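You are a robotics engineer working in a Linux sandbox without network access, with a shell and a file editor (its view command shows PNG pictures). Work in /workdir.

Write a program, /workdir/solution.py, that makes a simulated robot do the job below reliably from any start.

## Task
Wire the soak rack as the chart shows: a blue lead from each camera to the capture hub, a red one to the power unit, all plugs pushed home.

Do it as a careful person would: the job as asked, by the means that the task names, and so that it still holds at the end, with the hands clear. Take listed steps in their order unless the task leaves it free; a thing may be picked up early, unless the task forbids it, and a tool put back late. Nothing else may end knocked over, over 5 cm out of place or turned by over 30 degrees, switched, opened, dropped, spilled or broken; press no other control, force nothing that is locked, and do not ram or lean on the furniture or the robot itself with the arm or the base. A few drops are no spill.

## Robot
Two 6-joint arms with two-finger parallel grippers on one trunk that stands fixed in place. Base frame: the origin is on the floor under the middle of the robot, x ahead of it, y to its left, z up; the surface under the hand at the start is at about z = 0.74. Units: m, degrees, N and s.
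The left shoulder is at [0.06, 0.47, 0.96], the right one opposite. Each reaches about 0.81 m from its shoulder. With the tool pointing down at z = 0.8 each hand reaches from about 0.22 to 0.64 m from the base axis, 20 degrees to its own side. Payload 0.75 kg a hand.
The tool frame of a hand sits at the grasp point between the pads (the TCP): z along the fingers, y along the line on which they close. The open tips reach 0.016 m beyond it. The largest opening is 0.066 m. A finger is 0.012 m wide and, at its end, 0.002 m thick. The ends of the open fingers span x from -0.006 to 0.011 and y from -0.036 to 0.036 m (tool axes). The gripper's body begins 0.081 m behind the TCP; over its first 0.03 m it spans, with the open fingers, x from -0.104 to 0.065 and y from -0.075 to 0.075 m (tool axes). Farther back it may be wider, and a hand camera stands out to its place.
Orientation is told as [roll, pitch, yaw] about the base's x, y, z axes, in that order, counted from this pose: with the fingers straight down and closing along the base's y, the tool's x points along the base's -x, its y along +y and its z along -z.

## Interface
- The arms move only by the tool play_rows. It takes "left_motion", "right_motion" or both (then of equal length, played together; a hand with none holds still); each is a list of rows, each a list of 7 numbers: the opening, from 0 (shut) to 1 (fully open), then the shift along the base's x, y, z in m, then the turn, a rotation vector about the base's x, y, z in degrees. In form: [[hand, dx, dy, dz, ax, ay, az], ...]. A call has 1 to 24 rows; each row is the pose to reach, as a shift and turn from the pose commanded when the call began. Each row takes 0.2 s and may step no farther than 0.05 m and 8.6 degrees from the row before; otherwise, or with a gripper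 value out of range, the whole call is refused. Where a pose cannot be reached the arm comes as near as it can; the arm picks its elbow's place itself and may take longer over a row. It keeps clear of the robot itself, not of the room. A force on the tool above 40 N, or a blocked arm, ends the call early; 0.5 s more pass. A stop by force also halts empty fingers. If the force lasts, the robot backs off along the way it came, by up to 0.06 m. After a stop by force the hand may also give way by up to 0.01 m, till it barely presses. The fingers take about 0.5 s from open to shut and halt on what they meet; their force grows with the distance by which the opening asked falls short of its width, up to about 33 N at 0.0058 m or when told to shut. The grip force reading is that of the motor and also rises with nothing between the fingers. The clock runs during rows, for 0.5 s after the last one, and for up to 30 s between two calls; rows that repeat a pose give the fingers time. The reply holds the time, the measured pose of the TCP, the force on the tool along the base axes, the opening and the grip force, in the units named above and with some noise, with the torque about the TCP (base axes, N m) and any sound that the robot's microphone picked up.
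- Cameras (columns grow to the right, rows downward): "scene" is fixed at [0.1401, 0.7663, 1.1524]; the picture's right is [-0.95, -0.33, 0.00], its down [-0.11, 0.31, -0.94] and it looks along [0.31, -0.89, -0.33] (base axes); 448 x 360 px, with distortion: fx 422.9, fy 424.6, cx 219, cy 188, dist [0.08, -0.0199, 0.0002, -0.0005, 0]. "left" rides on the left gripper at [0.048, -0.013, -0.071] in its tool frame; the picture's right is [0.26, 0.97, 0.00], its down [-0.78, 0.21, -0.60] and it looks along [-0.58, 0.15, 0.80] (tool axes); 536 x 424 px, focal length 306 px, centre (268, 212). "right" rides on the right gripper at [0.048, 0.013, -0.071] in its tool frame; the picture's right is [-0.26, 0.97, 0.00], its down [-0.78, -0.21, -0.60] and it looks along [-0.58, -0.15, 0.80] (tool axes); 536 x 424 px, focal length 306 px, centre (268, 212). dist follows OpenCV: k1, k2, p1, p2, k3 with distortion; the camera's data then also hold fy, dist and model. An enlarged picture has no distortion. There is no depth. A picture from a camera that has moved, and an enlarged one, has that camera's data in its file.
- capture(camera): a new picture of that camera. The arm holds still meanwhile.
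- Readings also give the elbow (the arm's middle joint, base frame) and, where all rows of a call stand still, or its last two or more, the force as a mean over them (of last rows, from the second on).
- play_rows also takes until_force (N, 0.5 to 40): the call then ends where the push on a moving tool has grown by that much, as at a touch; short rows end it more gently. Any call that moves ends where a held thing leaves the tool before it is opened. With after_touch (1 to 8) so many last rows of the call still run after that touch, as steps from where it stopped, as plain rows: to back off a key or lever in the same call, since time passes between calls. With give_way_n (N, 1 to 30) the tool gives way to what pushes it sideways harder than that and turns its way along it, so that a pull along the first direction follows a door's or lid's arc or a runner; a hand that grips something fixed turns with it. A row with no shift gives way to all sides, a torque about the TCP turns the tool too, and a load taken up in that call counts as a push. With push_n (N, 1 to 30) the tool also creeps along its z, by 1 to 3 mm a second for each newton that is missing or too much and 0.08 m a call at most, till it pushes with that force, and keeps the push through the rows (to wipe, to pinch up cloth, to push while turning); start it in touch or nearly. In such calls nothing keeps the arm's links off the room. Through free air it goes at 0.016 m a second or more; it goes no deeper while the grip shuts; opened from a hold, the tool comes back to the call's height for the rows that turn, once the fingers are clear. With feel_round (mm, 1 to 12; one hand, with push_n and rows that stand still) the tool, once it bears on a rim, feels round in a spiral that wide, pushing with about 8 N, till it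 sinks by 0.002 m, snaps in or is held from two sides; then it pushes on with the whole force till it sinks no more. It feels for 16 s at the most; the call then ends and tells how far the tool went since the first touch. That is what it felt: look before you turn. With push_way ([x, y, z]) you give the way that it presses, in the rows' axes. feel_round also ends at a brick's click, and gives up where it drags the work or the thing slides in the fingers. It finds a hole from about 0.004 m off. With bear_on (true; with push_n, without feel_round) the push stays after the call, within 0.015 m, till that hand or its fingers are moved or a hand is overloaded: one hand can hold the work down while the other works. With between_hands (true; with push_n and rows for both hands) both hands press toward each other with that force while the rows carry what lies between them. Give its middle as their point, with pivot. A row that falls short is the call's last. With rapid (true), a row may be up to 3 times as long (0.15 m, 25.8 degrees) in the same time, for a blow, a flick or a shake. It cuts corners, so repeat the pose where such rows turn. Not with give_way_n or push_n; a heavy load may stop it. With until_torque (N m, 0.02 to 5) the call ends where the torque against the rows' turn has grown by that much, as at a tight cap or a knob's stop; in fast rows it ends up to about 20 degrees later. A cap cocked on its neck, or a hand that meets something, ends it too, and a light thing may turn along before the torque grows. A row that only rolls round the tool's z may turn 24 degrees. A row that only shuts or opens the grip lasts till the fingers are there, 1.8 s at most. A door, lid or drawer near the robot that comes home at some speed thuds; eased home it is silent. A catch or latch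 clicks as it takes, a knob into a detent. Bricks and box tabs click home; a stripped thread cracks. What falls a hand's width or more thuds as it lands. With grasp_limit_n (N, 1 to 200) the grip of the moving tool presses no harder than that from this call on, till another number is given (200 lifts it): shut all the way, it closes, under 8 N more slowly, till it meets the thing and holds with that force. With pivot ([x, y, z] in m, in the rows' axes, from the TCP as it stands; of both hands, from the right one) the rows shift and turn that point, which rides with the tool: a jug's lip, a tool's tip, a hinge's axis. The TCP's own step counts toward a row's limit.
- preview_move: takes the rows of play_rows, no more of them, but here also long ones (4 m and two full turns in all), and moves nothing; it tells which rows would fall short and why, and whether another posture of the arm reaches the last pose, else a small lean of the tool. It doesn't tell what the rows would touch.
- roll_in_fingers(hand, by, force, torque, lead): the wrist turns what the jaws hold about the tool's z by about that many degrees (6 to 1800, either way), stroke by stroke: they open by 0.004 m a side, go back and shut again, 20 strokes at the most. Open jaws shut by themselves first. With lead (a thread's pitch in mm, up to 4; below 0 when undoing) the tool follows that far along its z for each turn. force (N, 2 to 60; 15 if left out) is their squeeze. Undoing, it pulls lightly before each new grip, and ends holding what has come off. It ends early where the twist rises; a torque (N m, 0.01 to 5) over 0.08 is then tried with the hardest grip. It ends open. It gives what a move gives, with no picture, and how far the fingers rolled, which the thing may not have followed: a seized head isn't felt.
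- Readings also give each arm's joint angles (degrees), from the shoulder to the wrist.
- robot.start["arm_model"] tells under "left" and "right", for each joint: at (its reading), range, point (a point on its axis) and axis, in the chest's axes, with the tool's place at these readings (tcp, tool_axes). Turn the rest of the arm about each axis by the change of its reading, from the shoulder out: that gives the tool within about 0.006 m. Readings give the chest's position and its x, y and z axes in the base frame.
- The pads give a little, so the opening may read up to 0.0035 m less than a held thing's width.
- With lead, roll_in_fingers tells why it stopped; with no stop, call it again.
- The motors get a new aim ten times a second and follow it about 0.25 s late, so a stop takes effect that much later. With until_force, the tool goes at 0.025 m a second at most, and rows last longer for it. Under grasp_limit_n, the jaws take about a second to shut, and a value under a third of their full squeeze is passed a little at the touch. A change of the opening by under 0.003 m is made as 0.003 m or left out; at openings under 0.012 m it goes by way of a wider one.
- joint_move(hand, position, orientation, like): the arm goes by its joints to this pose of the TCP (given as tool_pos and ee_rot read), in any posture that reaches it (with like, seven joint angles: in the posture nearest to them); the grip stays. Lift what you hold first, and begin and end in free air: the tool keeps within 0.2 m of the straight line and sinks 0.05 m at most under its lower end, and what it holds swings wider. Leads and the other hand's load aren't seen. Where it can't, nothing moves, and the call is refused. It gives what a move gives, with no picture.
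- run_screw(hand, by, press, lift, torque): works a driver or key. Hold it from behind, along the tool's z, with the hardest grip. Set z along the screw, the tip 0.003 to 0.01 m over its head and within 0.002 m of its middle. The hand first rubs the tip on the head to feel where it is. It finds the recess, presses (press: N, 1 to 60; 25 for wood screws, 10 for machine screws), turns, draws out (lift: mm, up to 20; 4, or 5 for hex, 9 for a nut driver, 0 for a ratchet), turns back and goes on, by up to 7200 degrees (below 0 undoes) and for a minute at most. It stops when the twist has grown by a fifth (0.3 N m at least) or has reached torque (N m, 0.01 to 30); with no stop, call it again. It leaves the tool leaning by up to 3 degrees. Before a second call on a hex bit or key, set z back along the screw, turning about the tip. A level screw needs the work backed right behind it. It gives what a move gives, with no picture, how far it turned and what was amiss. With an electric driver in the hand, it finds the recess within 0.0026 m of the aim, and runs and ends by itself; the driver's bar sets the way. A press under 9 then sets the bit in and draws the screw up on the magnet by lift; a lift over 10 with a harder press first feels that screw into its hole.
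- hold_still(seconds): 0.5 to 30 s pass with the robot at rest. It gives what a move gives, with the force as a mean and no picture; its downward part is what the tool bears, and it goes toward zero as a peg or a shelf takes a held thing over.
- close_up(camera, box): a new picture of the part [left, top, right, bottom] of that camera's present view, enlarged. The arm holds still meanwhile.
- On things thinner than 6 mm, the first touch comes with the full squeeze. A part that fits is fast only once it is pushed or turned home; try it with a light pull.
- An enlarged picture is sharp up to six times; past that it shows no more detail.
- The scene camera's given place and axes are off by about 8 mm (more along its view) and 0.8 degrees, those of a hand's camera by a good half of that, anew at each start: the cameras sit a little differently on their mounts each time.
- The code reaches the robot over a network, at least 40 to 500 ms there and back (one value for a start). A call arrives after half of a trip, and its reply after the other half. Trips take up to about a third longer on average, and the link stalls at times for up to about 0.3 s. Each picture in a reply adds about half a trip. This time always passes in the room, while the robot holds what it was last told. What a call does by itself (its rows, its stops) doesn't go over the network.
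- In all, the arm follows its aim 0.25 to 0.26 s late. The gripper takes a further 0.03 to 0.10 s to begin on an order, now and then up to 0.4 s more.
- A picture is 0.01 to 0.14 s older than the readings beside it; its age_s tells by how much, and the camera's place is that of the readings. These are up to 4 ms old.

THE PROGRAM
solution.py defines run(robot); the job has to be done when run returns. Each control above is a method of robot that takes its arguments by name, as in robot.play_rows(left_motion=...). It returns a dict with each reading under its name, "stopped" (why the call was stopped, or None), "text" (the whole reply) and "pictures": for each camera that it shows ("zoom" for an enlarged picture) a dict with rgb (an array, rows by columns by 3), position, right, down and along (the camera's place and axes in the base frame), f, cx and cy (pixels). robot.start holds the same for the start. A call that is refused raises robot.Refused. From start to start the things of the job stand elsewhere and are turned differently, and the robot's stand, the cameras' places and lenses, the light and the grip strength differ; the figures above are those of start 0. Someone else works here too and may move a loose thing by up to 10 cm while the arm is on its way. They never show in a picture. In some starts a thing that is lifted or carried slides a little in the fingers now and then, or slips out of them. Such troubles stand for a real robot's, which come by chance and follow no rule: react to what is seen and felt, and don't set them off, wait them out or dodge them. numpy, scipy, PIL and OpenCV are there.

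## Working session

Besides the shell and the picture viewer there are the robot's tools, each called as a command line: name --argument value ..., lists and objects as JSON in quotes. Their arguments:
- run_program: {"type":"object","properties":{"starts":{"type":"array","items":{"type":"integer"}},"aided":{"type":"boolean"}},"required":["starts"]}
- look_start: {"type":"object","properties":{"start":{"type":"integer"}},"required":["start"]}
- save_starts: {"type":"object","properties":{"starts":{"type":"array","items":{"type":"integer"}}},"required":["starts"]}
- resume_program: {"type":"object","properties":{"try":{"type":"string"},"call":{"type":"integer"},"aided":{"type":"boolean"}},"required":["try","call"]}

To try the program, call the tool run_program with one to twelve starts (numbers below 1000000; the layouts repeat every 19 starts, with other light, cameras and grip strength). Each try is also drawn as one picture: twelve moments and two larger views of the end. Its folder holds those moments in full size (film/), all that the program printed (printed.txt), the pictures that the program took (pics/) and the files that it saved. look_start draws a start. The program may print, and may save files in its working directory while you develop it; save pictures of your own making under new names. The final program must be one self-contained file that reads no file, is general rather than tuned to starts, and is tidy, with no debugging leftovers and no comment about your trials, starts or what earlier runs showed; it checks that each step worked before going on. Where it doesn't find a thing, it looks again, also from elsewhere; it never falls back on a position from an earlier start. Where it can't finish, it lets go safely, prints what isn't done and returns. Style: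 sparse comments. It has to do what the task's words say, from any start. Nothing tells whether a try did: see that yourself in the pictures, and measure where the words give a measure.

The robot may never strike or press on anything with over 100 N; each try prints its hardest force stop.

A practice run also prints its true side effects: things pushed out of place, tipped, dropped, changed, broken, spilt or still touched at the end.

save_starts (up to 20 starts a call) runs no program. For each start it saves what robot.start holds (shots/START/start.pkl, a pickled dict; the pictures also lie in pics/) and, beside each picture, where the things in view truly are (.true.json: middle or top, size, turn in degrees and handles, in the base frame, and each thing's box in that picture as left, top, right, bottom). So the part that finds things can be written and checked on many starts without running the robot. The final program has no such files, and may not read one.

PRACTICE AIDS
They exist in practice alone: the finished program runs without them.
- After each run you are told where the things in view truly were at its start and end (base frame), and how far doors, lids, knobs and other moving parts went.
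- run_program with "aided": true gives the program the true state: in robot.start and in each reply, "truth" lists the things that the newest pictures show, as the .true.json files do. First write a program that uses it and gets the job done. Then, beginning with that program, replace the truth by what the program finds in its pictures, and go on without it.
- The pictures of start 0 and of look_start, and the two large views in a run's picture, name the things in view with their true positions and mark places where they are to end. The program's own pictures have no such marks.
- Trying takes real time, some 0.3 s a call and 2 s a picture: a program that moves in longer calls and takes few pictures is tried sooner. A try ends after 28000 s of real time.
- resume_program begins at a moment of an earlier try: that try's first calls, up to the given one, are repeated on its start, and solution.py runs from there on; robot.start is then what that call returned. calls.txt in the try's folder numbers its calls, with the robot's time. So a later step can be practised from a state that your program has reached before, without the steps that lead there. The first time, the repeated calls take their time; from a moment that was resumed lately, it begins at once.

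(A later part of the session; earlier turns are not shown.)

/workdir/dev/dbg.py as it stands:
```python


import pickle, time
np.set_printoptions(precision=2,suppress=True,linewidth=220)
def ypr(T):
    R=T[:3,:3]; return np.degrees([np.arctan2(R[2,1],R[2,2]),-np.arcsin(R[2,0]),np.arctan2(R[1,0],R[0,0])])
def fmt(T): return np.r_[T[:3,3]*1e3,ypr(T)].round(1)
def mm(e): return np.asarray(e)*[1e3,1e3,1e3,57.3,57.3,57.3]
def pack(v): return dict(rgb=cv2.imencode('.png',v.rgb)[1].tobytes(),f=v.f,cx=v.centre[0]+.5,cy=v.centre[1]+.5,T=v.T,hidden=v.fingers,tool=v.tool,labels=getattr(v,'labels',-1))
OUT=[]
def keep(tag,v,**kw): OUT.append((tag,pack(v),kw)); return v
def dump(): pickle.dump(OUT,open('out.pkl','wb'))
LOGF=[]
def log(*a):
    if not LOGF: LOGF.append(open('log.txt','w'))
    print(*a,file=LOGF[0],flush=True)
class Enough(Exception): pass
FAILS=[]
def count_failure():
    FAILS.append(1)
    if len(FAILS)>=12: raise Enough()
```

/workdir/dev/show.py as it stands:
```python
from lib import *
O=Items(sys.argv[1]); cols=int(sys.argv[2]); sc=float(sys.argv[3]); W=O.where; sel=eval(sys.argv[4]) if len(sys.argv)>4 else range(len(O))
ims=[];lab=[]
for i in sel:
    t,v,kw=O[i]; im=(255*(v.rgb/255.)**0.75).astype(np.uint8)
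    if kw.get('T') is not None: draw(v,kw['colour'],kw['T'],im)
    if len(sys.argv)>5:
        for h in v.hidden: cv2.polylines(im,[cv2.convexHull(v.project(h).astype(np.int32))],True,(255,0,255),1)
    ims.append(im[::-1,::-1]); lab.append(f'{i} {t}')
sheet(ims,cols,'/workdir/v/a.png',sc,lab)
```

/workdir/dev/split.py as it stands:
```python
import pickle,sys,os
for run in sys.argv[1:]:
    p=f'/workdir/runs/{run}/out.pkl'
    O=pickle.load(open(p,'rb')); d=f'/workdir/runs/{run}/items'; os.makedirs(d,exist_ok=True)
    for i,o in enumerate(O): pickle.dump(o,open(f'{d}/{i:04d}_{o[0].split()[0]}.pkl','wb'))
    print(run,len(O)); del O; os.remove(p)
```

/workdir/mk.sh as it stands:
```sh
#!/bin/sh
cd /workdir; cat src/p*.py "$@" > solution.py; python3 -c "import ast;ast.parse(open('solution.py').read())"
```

run_program --starts '[8]'

```text
start 8: the program ran to its end; ended at 480 s after 299 calls; force stops 0; side effects: none; picture: runs/018_start8/film.png
truly, at the start (base frame, m): data lead middle [0.338, 0.394, 0.742]; data plug middle [0.453, 0.372, 0.745], turned -113.0 degrees; data plug middle [0.434, 0.328, 0.745], turned -113.0 degrees; data lead middle [0.36, 0.221, 0.742]; data plug middle [0.469, 0.261, 0.745], turned -82.0 degrees; data plug middle [0.476, 0.213, 0.745], turned -82.0 degrees; data lead middle [0.355, 0.148, 0.742]; data plug middle [0.47, 0.167, 0.745], turned -93.0 degrees; data plug middle [0.468, 0.119, 0.745], turned -93.0 degrees; data lead middle [0.321, 0.075, 0.742]; data plug middle [0.437, 0.08, 0.745], turned -99.0 degrees; data plug middle [0.429, 0.033, 0.745], turned -99.0 degrees; power lead middle [0.353, -0.101, 0.742]; power plug middle [0.451, -0.038, 0.746], turned -73.0 degrees; power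 plug middle [0.468, -0.082, 0.746], turned -70.0 degrees; power lead middle [0.342, -0.121, 0.745]
truly, at the end (base frame, m): data lead middle [0.338, 0.394, 0.742]; data plug middle [0.453, 0.372, 0.745], turned -113.0 degrees; data plug middle [0.434, 0.328, 0.745], turned -113.0 degrees; data lead middle [0.242, 0.217, 0.741]; data plug middle [0.354, 0.264, 0.745], turned -74.0 degrees; data plug middle [0.352, 0.217, 0.745], turned -82.0 degrees; data lead middle [0.238, 0.148, 0.74]; data plug middle [0.355, 0.173, 0.745], turned -87.0 degrees; data plug middle [0.349, 0.128, 0.745], turned -89.0 degrees; data lead middle [0.238, 0.069, 0.74]; data plug middle [0.35, 0.083, 0.745], turned -94.0 degrees; data plug middle [0.354, 0.038, 0.745], turned -92.0 degrees; power lead middle [0.353, -0.101, 0.742]; power plug middle [0.451, -0.038, 0.746], turned -73.0 degrees; power plug middle [0.468, -0.082, 0.746], turned -70.0 degrees; power lead middle [0.342, -0.121, 0.745]
enough
Not done: blue plug, blue plug, blue plug, blue plug, blue plug, blue plug, blue plug, blue plug, red plug, red plug, red plug, red plug, red plug, red plug, red plug, red plug
```

```bash
cd /workdir; cut -c1-150 runs/018_start8/log.txt; cd dev; python3 split.py 018_start8; python3 show.py 018_start8 5 0.7 "W('hover')[:5]+W('neck')[:5]+W('hover')[5:10]+W('neck')[5:10]"
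```

```text
      anchor left [ 0.07  0.87  0.42 -0.05 -0.22 -0.02] None
      anchor right [ 0.49  1.11  0.77 -0.53 -0.01  0.34] None
chart {'red': (np.float32(0.96193045), ('1', '3', '4', '2')), 'camera': (np.float32(0.90863574), ('A', 'B', 'C', 'D')), 'blue': (np.float32(0.9283456)
found {'blue': array([1.  , 1.  , 1.  , 1.  , 1.  , 1.  , 1.  , 1.  , 0.66]), 'red': array([1., 1., 1., 1., 1., 1., 1., 1.])}
== tidy blue plug [-49.3 272.7   4.8   0.    0.5   8.1] [-170.  273.    5.    0.   -0.    0.] t 105.4 pic 13
  close [-49.4 272.5   4.1   0.5   1.4   7.8] 0.99 True
  hold left -20 0 0 True
  grip -37 16 31.0
  hover [-0.9 -0.2  1.4 -0.6 -0.1 -0.1] 1.0
  at [ 0.63 -0.96 -0.47  0.09  0.    0.13] -0.0
  closed 0.0045
== tidy blue plug [-42.6 224.2   3.8  -5.3   0.2   7.2] [-170.  227.    5.    0.   -0.    0.] t 136.8 pic 17
  close [-45.  224.5   3.6   0.9   1.9   5.6] 1.0 True
  hold left -20 0 0 True
  grip -37 16 26.0
  hover [-1.2 -0.3  1.9 -0.7 -0.7 -0.2] 1.0
  at [-0.04  0.39 -0.41  0.2   0.21 -0.02] 0.0
  closed 0.0045
== tidy blue plug [-48.5 175.5   3.8  -6.5   0.1  -3.2] [-170.  183.    5.    0.   -0.    0.] t 171.6 pic 22
  close [-48.7 176.3   3.5   0.5   2.   -2.5] 1.0 True
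  hold left -20 0 30 True
  grip -37 16 31.2
  hover [-1.   0.1  1.5  0.4 -0.1  0.8] 0.8
  at [ 0.5   1.04 -2.47 -0.18  0.07  0.32] 0.0
  closed 0.0021
== tidy blue plug [-50.8 127.9   4.7  -1.3   0.4  -3.1] [-170.  137.    5.    0.   -0.    0.] t 202.2 pic 26
  close [-54.8 128.6   3.4   1.2   2.6  -4.1] 0.99 True
  hold left -10 0 -15 True
  grip -37 16 23.0
  hover [-0.5  0.1  1.8 -0.9 -1.7 -0. ] 1.0
  at [ 0.77  0.57 -2.16  0.06 -0.18  0.01] 0.0
  closed 0.0051
== tidy blue plug [-89.3  40.2   4.8  -0.1   0.3  -9.5] [-170.   47.    5.    0.   -0.    0.] t 234.6 pic 31
  close [-89.   40.6   3.1   0.4   2.1  -9.5] 1.0 True
  hold left -20 0 0 True
  grip -37 16 30.9
  hover [-0.2 -0.2  1.8 -0.5 -1.6 -0. ] 1.0
  at [-0.55  2.59 -1.32  0.54  0.28  0.42] -0.0
  closed 0.0051
== tidy blue plug [-81.2  88.1   4.4   1.1   0.2  -9.5] [-170.   93.    5.    0.   -0.    0.] t 266.6 pic 35
  close [-81.6  88.2   3.3   0.8   1.9  -8.2] 1.0 True
  hold left -20 0 0 True
  grip -37 16 1.7014117173470118e+38
  hover [-0.4 -0.2  1.8 -0.7 -1.3 -0.1] 1.0
  at [-0.27  1.   -1.06  0.06  0.07  0.14] 0.0
  closed 0.0048
== tidy red plug [ -41.1 -374.9    5.7   -0.     0.2  -38.7] [-170. -343.    6.    0.   -0.    0.] t 298.6 pic 40
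  close [ -40.9 -375.1    5.6   -1.1   -1.1  -38.7] 0.98 True
  hold right -10 0 0 True
  grip -37 16 1.7014117173470118e+38
  hover [ 0.1  0.   1.2  1.8  0.5 -0.1] 1.0
  at [ 0.2  -0.72  0.61  0.1  -0.06 -0.39] 0.0
  closed 0.0048
== tidy red plug [ -10.9 -338.     5.5   -0.3    0.1  -38.9] [-170. -297.    6.    0.   -0.    0.] t 333.2 pic 44
  close [ -11.4 -338.1    5.7   -0.8   -0.8  -38.2] 0.98 True
  hold right -10 0 0 True
  grip -37 16 30.5
  hover [-0.5  0.2  1.3 -1.   0.9 -0.1] 0.97
  at [-1.7  -0.13 -0.53  0.06  0.35  0.04] -0.0
  closed 0.0054
== tidy red plug [ -53.9 -262.6    5.6    0.2    0.7  -12.9] [-170. -253.    6.    0.   -0.    0.] t 366.2 pic 49
  close [ -54.1 -262.9    5.2   -3.2   -0.6  -13.2] 0.98 True
  hold right -10 0 15 True
  grip -37 16 31.3
  hover [-0.5 -0.1  1.8 -1.5  0.9 -0. ] 1.0
  at [-0.01 -0.3  -0.5   0.04  0.13  0.34] -0.0
  closed 0.0048
== tidy red plug [ -41.3 -219.1    5.4   -0.2    0.3  -13.7] [-170. -207.    6.    0.   -0.    0.] t 395.2 pic 53
  close [ -41.  -219.5    4.6   -1.9   -0.5  -13.4] 0.98 True
  hold right -20 0 0 True
  grip -37 16 22.1
  hover [-0.2 -0.4  2.2 -0.9  0.1  0.1] 1.0
  at [ 0.1   0.37  0.63  0.05 -0.1   0.04] -0.0
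  closed 0.0045
== tidy red plug [-67.8 -24.5   5.7  -0.1  -0.3  17.1] [-170.  -27.    6.    0.   -0.    0.] t 430.4 pic 58
  close [-67.9 -24.3   6.   -0.9  -0.1  16.7] 0.99 True
018_start8 73
```

View /workdir/v/a.png

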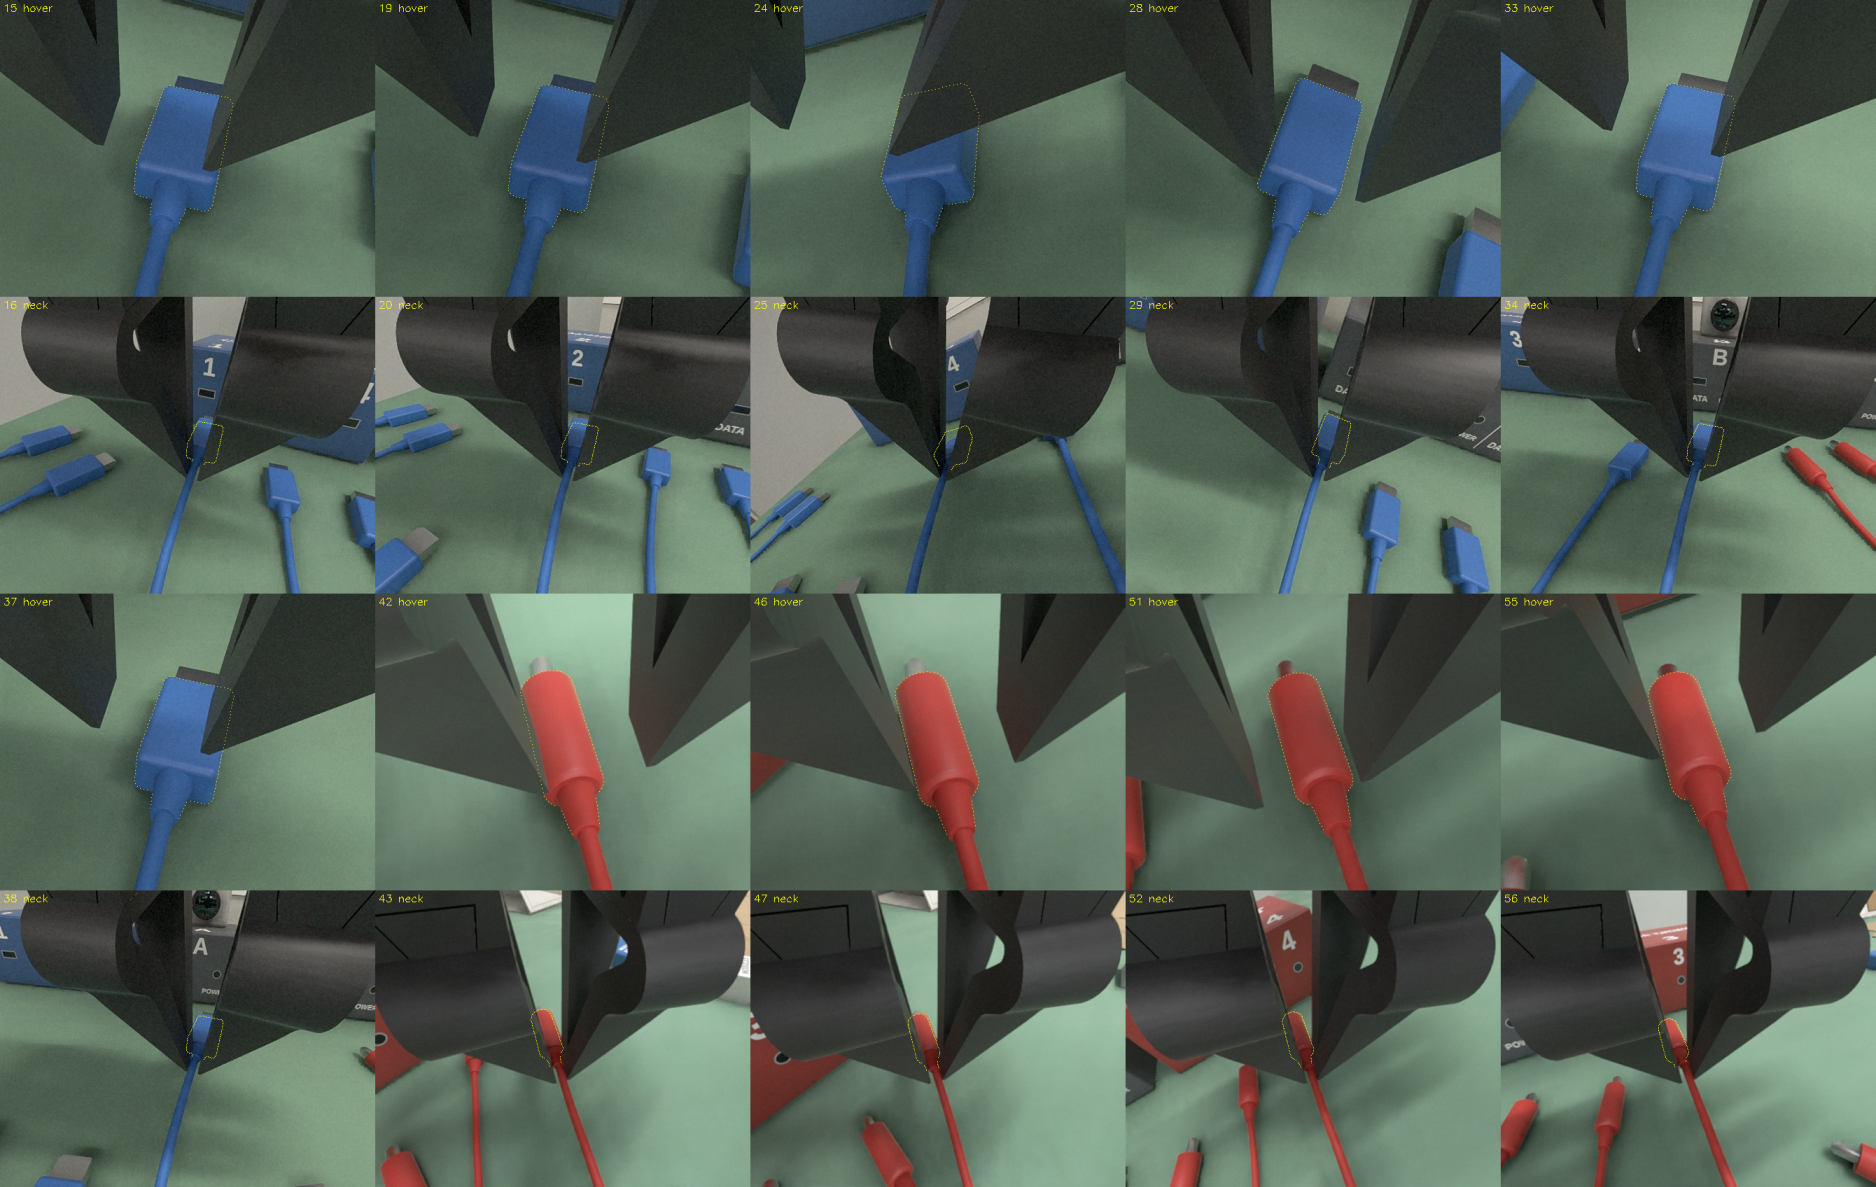

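```bash
cd /workdir; ./mk.sh dev/dbg.py
```

```text
(no output)
```

run_program --starts '[7,8,10,11,12,15,16,18]'

```text
start 7: the program ran to its end; ended at 2148 s after 1251 calls; force stops 1, the hardest at 40 N; side effects: none; picture: runs/019_start7/film.png
truly, at the start (base frame, m): data lead middle [0.297, 0.265, 0.743]; data plug middle [0.379, 0.349, 0.745], turned -56.0 degrees; data plug middle [0.405, 0.307, 0.745], turned -55.0 degrees; data lead middle [0.368, 0.238, 0.743]; data plug middle [0.484, 0.247, 0.745], turned -99.0 degrees; data plug middle [0.477, 0.2, 0.745], turned -99.0 degrees; data lead middle [0.357, 0.139, 0.742]; data plug middle [0.473, 0.149, 0.745], turned -97.0 degrees; data plug middle [0.467, 0.102, 0.745], turned -97.0 degrees; data lead middle [0.323, 0.035, 0.742]; data plug middle [0.438, 0.056, 0.745], turned -92.0 degrees; data plug middle [0.436, 0.008, 0.745], turned -92.0 degrees; power lead middle [0.35, -0.091, 0.742]; power plug middle [0.449, -0.031, 0.746], turned -71.0 degrees; power plug middle [0.464, -0.075, 0.746], turned -76.0 degrees; power lead middle [0.324, -0.134, 0.743]
truly, at the end (base frame, m): data lead middle [0.408, 0.161, 0.754]; data plug middle [0.519, 0.213, 0.772], turned -90.0 degrees; data plug middle [0.519, 0.112, 0.772], turned -90.0 degrees; data lead middle [0.424, 0.16, 0.756]; data plug middle [0.519, 0.281, 0.772], turned -90.0 degrees; data plug middle [0.519, 0.042, 0.772], turned -90.0 degrees; data lead middle [0.434, 0.112, 0.756]; data plug middle [0.519, 0.247, 0.772], turned -90.0 degrees; data plug middle [0.519, -0.028, 0.772], turned -90.0 degrees; data lead middle [0.435, 0.04, 0.754]; data plug middle [0.519, 0.179, 0.772], turned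 -90.0 degrees; data plug middle [0.519, -0.098, 0.772], turned -90.0 degrees; power lead middle [0.434, -0.059, 0.754]; power plug middle [0.519, 0.078, 0.772], turned -90.0 degrees; power plug middle [0.519, -0.199, 0.772], turned -90.0 degrees; power lead middle [0.433, -0.129, 0.756]
Trouble with the red plug: the fingers came down on something
Trouble with the blue plug for camera C: it is not right home
All the plugs are home.

start 8: the program ran to its end; ended at 2755 s after 1740 calls; force stops 0; side effects: none; picture: runs/019_start8/film.png
truly, at the start (base frame, m): data lead middle [0.338, 0.394, 0.742]; data plug middle [0.453, 0.372, 0.745], turned -113.0 degrees; data plug middle [0.434, 0.328, 0.745], turned -113.0 degrees; data lead middle [0.36, 0.221, 0.742]; data plug middle [0.469, 0.261, 0.745], turned -82.0 degrees; data plug middle [0.476, 0.213, 0.745], turned -82.0 degrees; data lead middle [0.355, 0.148, 0.742]; data plug middle [0.47, 0.167, 0.745], turned -93.0 degrees; data plug middle [0.468, 0.119, 0.745], turned -93.0 degrees; data lead middle [0.321, 0.075, 0.742]; data plug middle [0.437, 0.08, 0.745], turned -99.0 degrees; data plug middle [0.429, 0.033, 0.745], turned -99.0 degrees; power lead middle [0.353, -0.101, 0.742]; power plug middle [0.451, -0.038, 0.746], turned -73.0 degrees; power plug middle [0.468, -0.082, 0.746], turned -70.0 degrees; power lead middle [0.342, -0.121, 0.745]
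truly, at the end (base frame, m): data lead middle [0.408, 0.159, 0.755]; data plug middle [0.519, 0.213, 0.772], turned -90.0 degrees; data plug middle [0.519, 0.112, 0.772], turned -90.0 degrees; data lead middle [0.424, 0.163, 0.755]; data plug middle [0.519, 0.281, 0.772], turned -90.0 degrees; data plug middle [0.519, 0.042, 0.772], turned -90.0 degrees; data lead middle [0.436, 0.113, 0.756]; data plug middle [0.519, 0.247, 0.772], turned -90.0 degrees; data plug middle [0.519, -0.028, 0.772], turned -90.0 degrees; data lead middle [0.435, 0.041, 0.754]; data plug middle [0.519, 0.179, 0.772], turned -90.0 degrees; data plug middle [0.519, -0.098, 0.772], turned -90.0 degrees; power lead middle [0.436, -0.058, 0.753]; power plug middle [0.519, 0.078, 0.772], turned -90.0 degrees; power plug middle [0.519, -0.199, 0.772], turned -91.0 degrees; power lead middle [0.434, -0.128, 0.756]
Trouble with the red plug for camera D: the right arm stopped in row 9 (right hand): the held thing left the tool; the commanded pose is now the measured one
Trouble with the red plug for camera D: it was not found
Trouble with the red plug for camera D: it was not found
Trouble with the red plug for camera D: it was not found
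Trouble with the red plug for camera D: it was not found
Trouble with the red plug for camera D: it was not found
Trouble with the red plug for camera D: it was not found
Trouble with the red plug for camera D: it was not found
Trouble with the red plug for camera D: it was not found
Trouble with the red plug for camera D: it was not found
Trouble with the red plug for camera D: it was not found
Trouble with the red plug for camera D: it was not found
enough
Not done: red plug for camera D

start 10: the program ran to its end; ended at 1703 s after 1101 calls; force stops 0; side effects: none; picture: runs/019_start10/film.png
truly, at the start (base frame, m): data lead middle [0.301, 0.379, 0.742]; data plug middle [0.416, 0.399, 0.745], turned -92.0 degrees; data plug middle [0.414, 0.351, 0.745], turned -92.0 degrees; data lead middle [0.273, 0.205, 0.742]; data plug middle [0.363, 0.279, 0.745], turned -63.0 degrees; data plug middle [0.385, 0.236, 0.745], turned -63.0 degrees; data lead middle [0.37, 0.202, 0.745]; data plug middle [0.485, 0.199, 0.745], turned -105.0 degrees; data plug middle [0.473, 0.152, 0.745], turned -105.0 degrees; data lead middle [0.371, 0.079, 0.742]; data plug middle [0.479, 0.097, 0.745], turned -81.0 degrees; data plug middle [0.487, 0.05, 0.745], turned -81.0 degrees; power lead middle [0.309, 0.034, 0.742]; power plug middle [0.42, 0.044, 0.746], turned -96.0 degrees; power plug middle [0.423, -0.002, 0.746], turned -99.0 degrees; power lead middle [0.325, -0.026, 0.744]
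truly, at the end (base frame, m): data lead middle [0.408, 0.209, 0.756]; data plug middle [0.519, 0.263, 0.772], turned -90.0 degrees; data plug middle [0.519, 0.162, 0.772], turned -90.0 degrees; data lead middle [0.424, 0.212, 0.755]; data plug middle [0.518, 0.331, 0.771], turned -89.0 degrees; data plug middle [0.519, 0.092, 0.772], turned -90.0 degrees; data lead middle [0.432, 0.158, 0.757]; data plug middle [0.519, 0.297, 0.772], turned -90.0 degrees; data plug middle [0.519, 0.022, 0.772], turned -90.0 degrees; data lead middle [0.437, 0.1, 0.755]; data plug middle [0.519, 0.229, 0.772], turned -90.0 degrees; data plug middle [0.519, -0.048, 0.772], turned -90.0 degrees; power lead middle [0.435, -0.009, 0.753]; power plug middle [0.519, 0.128, 0.772], turned -89.0 degrees; power plug middle [0.519, -0.149, 0.772], turned -90.0 degrees; power lead middle [0.434, -0.083, 0.755]
All the plugs are home.

start 11: the program ran to its end; ended at 2571 s after 1356 calls; force stops 1, the hardest at 40 N; side effects: none; picture: runs/019_start11/film.png
truly, at the start (base frame, m): data lead middle [0.39, 0.381, 0.742]; data plug middle [0.506, 0.371, 0.745], turned -107.0 degrees; data plug middle [0.492, 0.325, 0.745], turned -107.0 degrees; data lead middle [0.288, 0.169, 0.743]; data plug middle [0.385, 0.237, 0.745], turned -68.0 degrees; data plug middle [0.4, 0.191, 0.745], turned -70.0 degrees; data lead middle [0.33, 0.117, 0.743]; data plug middle [0.442, 0.147, 0.745], turned -87.0 degrees; data plug middle [0.445, 0.099, 0.745], turned -88.0 degrees; data lead middle [0.37, 0.042, 0.743]; data plug middle [0.486, 0.061, 0.745], turned -94.0 degrees; data plug middle [0.481, 0.013, 0.745], turned -95.0 degrees; power lead middle [0.369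, -0.014, 0.743]; power plug middle [0.482, -0.028, 0.746], turned -102.0 degrees; power plug middle [0.472, -0.073, 0.746], turned -109.0 degrees; power lead middle [0.361, -0.178, 0.742]
truly, at the end (base frame, m): data lead middle [0.408, 0.152, 0.756]; data plug middle [0.519, 0.213, 0.772], turned -90.0 degrees; data plug middle [0.519, 0.112, 0.772], turned -90.0 degrees; data lead middle [0.428, 0.157, 0.759]; data plug middle [0.519, 0.281, 0.772], turned -90.0 degrees; data plug middle [0.519, 0.042, 0.772], turned -90.0 degrees; data lead middle [0.432, 0.115, 0.762]; data plug middle [0.518, 0.245, 0.772], turned -84.0 degrees; data plug middle [0.519, -0.028, 0.773], turned -90.0 degrees; data lead middle [0.445, 0.036, 0.753]; data plug middle [0.519, 0.179, 0.772], turned -90.0 degrees; data plug middle [0.519, -0.098, 0.772], turned -90.0 degrees; power lead middle [0.467, -0.053, 0.766]; power plug middle [0.519, -0.199, 0.772], turned -96.0 degrees; power plug middle [0.519, 0.077, 0.772], turned 92.0 degrees; power lead middle [0.434, -0.13, 0.754]
Trouble with the red plug for power unit port 1: a pose is out of the right arm's reach
Trouble with the red plug for power unit port 1: a pose is out of the right arm's reach
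Trouble with the red plug for power unit port 1: a pose is out of the right arm's reach
Trouble with the red plug for power unit port 1: a pose is out of the right arm's reach
Trouble with the red plug for power unit port 1: a pose is out of the right arm's reach
Trouble with the red plug for power unit port 1: a pose is out of the right arm's reach
Trouble with the blue plug for camera C: a pose is out of the right arm's reach
Trouble with the blue plug for camera C: a pose is out of the right arm's reach
Trouble with the blue plug for camera C: a pose is out of the right arm's reach
All the plugs are home.

start 12: the program ran to its end; ended at 1668 s after 1080 calls; force stops 0; side effects: none; picture: runs/019_start12/film.png
truly, at the start (base frame, m): data lead middle [0.324, 0.334, 0.743]; data plug middle [0.432, 0.375, 0.745], turned -82.0 degrees; data plug middle [0.44, 0.328, 0.745], turned -82.0 degrees; data lead middle [0.296, 0.289, 0.743]; data plug middle [0.407, 0.245, 0.745], turned -116.0 degrees; data plug middle [0.375, 0.21, 0.745], turned -125.0 degrees; data lead middle [0.339, 0.186, 0.742]; data plug middle [0.447, 0.144, 0.745], turned -123.0 degrees; data plug middle [0.421, 0.104, 0.745], turned -123.0 degrees; data lead middle [0.339, 0.047, 0.742]; data plug middle [0.455, 0.057, 0.745], turned -97.0 degrees; data plug middle [0.449, 0.009, 0.745], turned -97.0 degrees; power lead middle [0.355, -0.024, 0.742]; power plug middle [0.472, -0.031, 0.746], turned -105.0 degrees; power plug middle [0.459, -0.077, 0.746], turned -105.0 degrees; power lead middle [0.319, -0.21, 0.742]
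truly, at the end (base frame, m): data lead middle [0.418, 0.175, 0.761]; data plug middle [0.519, 0.213, 0.772], turned -90.0 degrees; data plug middle [0.519, 0.112, 0.772], turned -90.0 degrees; data lead middle [0.438, 0.151, 0.76]; data plug middle [0.519, 0.281, 0.772], turned -90.0 degrees; data plug middle [0.519, 0.042, 0.772], turned -90.0 degrees; data lead middle [0.436, 0.112, 0.755]; data plug middle [0.519, 0.247, 0.772], turned -90.0 degrees; data plug middle [0.519, -0.028, 0.772], turned -90.0 degrees; data lead middle [0.435, 0.04, 0.753]; data plug middle [0.519, 0.179, 0.772], turned -90.0 degrees; data plug middle [0.519, -0.098, 0.772], turned -90.0 degrees; power lead middle [0.434, -0.06, 0.754]; power plug middle [0.519, 0.078, 0.772], turned -90.0 degrees; power plug middle [0.519, -0.199, 0.772], turned -90.0 degrees; power lead middle [0.433, -0.129, 0.756]
All the plugs are home.

start 15: the program ran to its end; ended at 1823 s after 1081 calls; force stops 0; side effects: none; picture: runs/019_start15/film.png
truly, at the start (base frame, m): data lead middle [0.316, 0.289, 0.742]; data plug middle [0.421, 0.34, 0.745], turned -74.0 degrees; data plug middle [0.431, 0.294, 0.745], turned -83.0 degrees; data lead middle [0.3, 0.239, 0.743]; data plug middle [0.415, 0.241, 0.745], turned -99.0 degrees; data plug middle [0.408, 0.193, 0.745], turned -98.0 degrees; data lead middle [0.349, 0.153, 0.742]; data plug middle [0.466, 0.152, 0.745], turned -102.0 degrees; data plug middle [0.455, 0.105, 0.745], turned -102.0 degrees; data lead middle [0.335, 0.008, 0.742]; data plug middle [0.439, 0.061, 0.745], turned -75.0 degrees; data plug middle [0.451, 0.014, 0.745], turned -75.0 degrees; power lead middle [0.32, -0.101, 0.742]; power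 plug middle [0.413, -0.034, 0.746], turned -66.0 degrees; power plug middle [0.435, -0.076, 0.746], turned -66.0 degrees; power lead middle [0.315, -0.149, 0.744]
truly, at the end (base frame, m): data lead middle [0.408, 0.159, 0.756]; data plug middle [0.519, 0.213, 0.772], turned -90.0 degrees; data plug middle [0.519, 0.112, 0.772], turned -90.0 degrees; data lead middle [0.424, 0.162, 0.756]; data plug middle [0.519, 0.281, 0.772], turned -90.0 degrees; data plug middle [0.519, 0.042, 0.772], turned -90.0 degrees; data lead middle [0.435, 0.112, 0.756]; data plug middle [0.519, 0.247, 0.772], turned -90.0 degrees; data plug middle [0.519, -0.028, 0.772], turned -90.0 degrees; data lead middle [0.435, 0.04, 0.754]; data plug middle [0.519, 0.179, 0.772], turned -90.0 degrees; data plug middle [0.519, -0.098, 0.772], turned -90.0 degrees; power lead middle [0.434, -0.06, 0.754]; power plug middle [0.519, 0.078, 0.772], turned -90.0 degrees; power plug middle [0.519, -0.199, 0.772], turned -90.0 degrees; power lead middle [0.433, -0.128, 0.756]
All the plugs are home.

start 16: the program ran to its end; ended at 1879 s after 1001 calls; force stops 0; side effects: none; picture: runs/019_start16/film.png
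truly, at the start (base frame, m): data lead middle [0.366, 0.392, 0.742]; data plug middle [0.482, 0.39, 0.745], turned -103.0 degrees; data plug middle [0.472, 0.343, 0.745], turned -103.0 degrees; data lead middle [0.309, 0.214, 0.742]; data plug middle [0.412, 0.268, 0.745], turned -74.0 degrees; data plug middle [0.425, 0.221, 0.745], turned -74.0 degrees; data lead middle [0.341, 0.143, 0.742]; data plug middle [0.451, 0.181, 0.745], turned -83.0 degrees; data plug middle [0.457, 0.133, 0.745], turned -83.0 degrees; data lead middle [0.309, 0.027, 0.742]; data plug middle [0.422, 0.057, 0.745], turned -87.0 degrees; data plug middle [0.424, 0.009, 0.745], turned -87.0 degrees; power lead middle [0.359, -0.067, 0.742]; power plug middle [0.471, -0.035, 0.746], turned -86.0 degrees; power plug middle [0.475, -0.083, 0.746], turned -86.0 degrees; power lead middle [0.289, -0.162, 0.742]
truly, at the end (base frame, m): data lead middle [0.408, 0.16, 0.756]; data plug middle [0.519, 0.213, 0.772], turned -90.0 degrees; data plug middle [0.519, 0.112, 0.772], turned -90.0 degrees; data lead middle [0.424, 0.162, 0.756]; data plug middle [0.519, 0.281, 0.772], turned -90.0 degrees; data plug middle [0.519, 0.042, 0.772], turned -90.0 degrees; data lead middle [0.436, 0.112, 0.756]; data plug middle [0.519, 0.247, 0.772], turned -90.0 degrees; data plug middle [0.519, -0.028, 0.772], turned -90.0 degrees; data lead middle [0.436, 0.042, 0.754]; data plug middle [0.519, 0.179, 0.772], turned -90.0 degrees; data plug middle [0.519, -0.098, 0.772], turned -90.0 degrees; power lead middle [0.434, -0.06, 0.753]; power plug middle [0.519, 0.078, 0.772], turned -89.0 degrees; power plug middle [0.519, -0.199, 0.772], turned -90.0 degrees; power lead middle [0.433, -0.129, 0.755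]
All the plugs are home.

start 18: the program ran to its end; ended at 2029 s after 1178 calls; force stops 2, the hardest at 40 N; side effects: none; picture: runs/019_start18/film.png
truly, at the start (base frame, m): data lead middle [0.303, 0.303, 0.742]; data plug middle [0.417, 0.281, 0.745], turned -113.0 degrees; data plug middle [0.398, 0.237, 0.745], turned -113.0 degrees; data lead middle [0.275, 0.188, 0.742]; data plug middle [0.391, 0.183, 0.745], turned -104.0 degrees; data plug middle [0.379, 0.137, 0.745], turned -104.0 degrees; data lead middle [0.367, 0.11, 0.742]; data plug middle [0.482, 0.138, 0.745], turned -117.0 degrees; data plug middle [0.46, 0.095, 0.745], turned -117.0 degrees; data lead middle [0.365, 0.029, 0.742]; data plug middle [0.482, 0.053, 0.745], turned -86.0 degrees; data plug middle [0.476, 0.006, 0.745], turned -89.0 degrees; power lead middle [0.36, -0.047, 0.742]; power plug middle [0.477, -0.057, 0.746], turned -105.0 degrees; power plug middle [0.461, -0.102, 0.746], turned -110.0 degrees; power lead middle [0.325, -0.213, 0.742]
truly, at the end (base frame, m): data lead middle [0.408, 0.109, 0.756]; data plug middle [0.519, 0.163, 0.772], turned -90.0 degrees; data plug middle [0.519, 0.062, 0.772], turned -90.0 degrees; data lead middle [0.426, 0.115, 0.757]; data plug middle [0.519, 0.231, 0.772], turned -90.0 degrees; data plug middle [0.519, -0.008, 0.772], turned -90.0 degrees; data lead middle [0.449, 0.046, 0.756]; data plug middle [0.519, 0.197, 0.772], turned -90.0 degrees; data plug middle [0.519, -0.078, 0.772], turned -90.0 degrees; data lead middle [0.435, -0.011, 0.753]; data plug middle [0.519, 0.129, 0.772], turned -90.0 degrees; power lead middle [0.434, -0.11, 0.755]; power plug middle [0.519, 0.028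, 0.772], turned -90.0 degrees; power plug middle [0.519, -0.249, 0.772], turned -90.0 degrees; power lead middle [0.433, -0.179, 0.755]; power plug middle [0.519, -0.042, 0.772], turned -90.0 degrees
Trouble with the blue plug for camera C: it could not be made out in the fingers
Trouble with the red plug for camera C: it sits badly in the fingers
All the plugs are home.
```

```bash
cd /workdir; ls; wc -l src/*.py; cat mk.sh; ls runs | tail -20
```

```text
dev
lay.py
mk.sh
mont.py
pics
runs
shots
solution.py
src
src_016
start0
v
  125 src/p1_geometry.py
  187 src/p2_bench.py
  152 src/p3_model.py
  265 src/p4_plugs.py
  205 src/p5_arm.py
  302 src/p6_plan.py
  472 src/p7_job.py
 1708 total
#!/bin/sh
cd /workdir; cat src/p*.py "$@" > solution.py; python3 -c "import ast;ast.parse(open('solution.py').read())"
015_start17
015_start2
016_start13
016_start2
016_start3
016_start5
016_start6
016_start7
016_start8
016_start9
017_start13
018_start8
019_start10
019_start11
019_start12
019_start15
019_start16
019_start18
019_start7
019_start8
```

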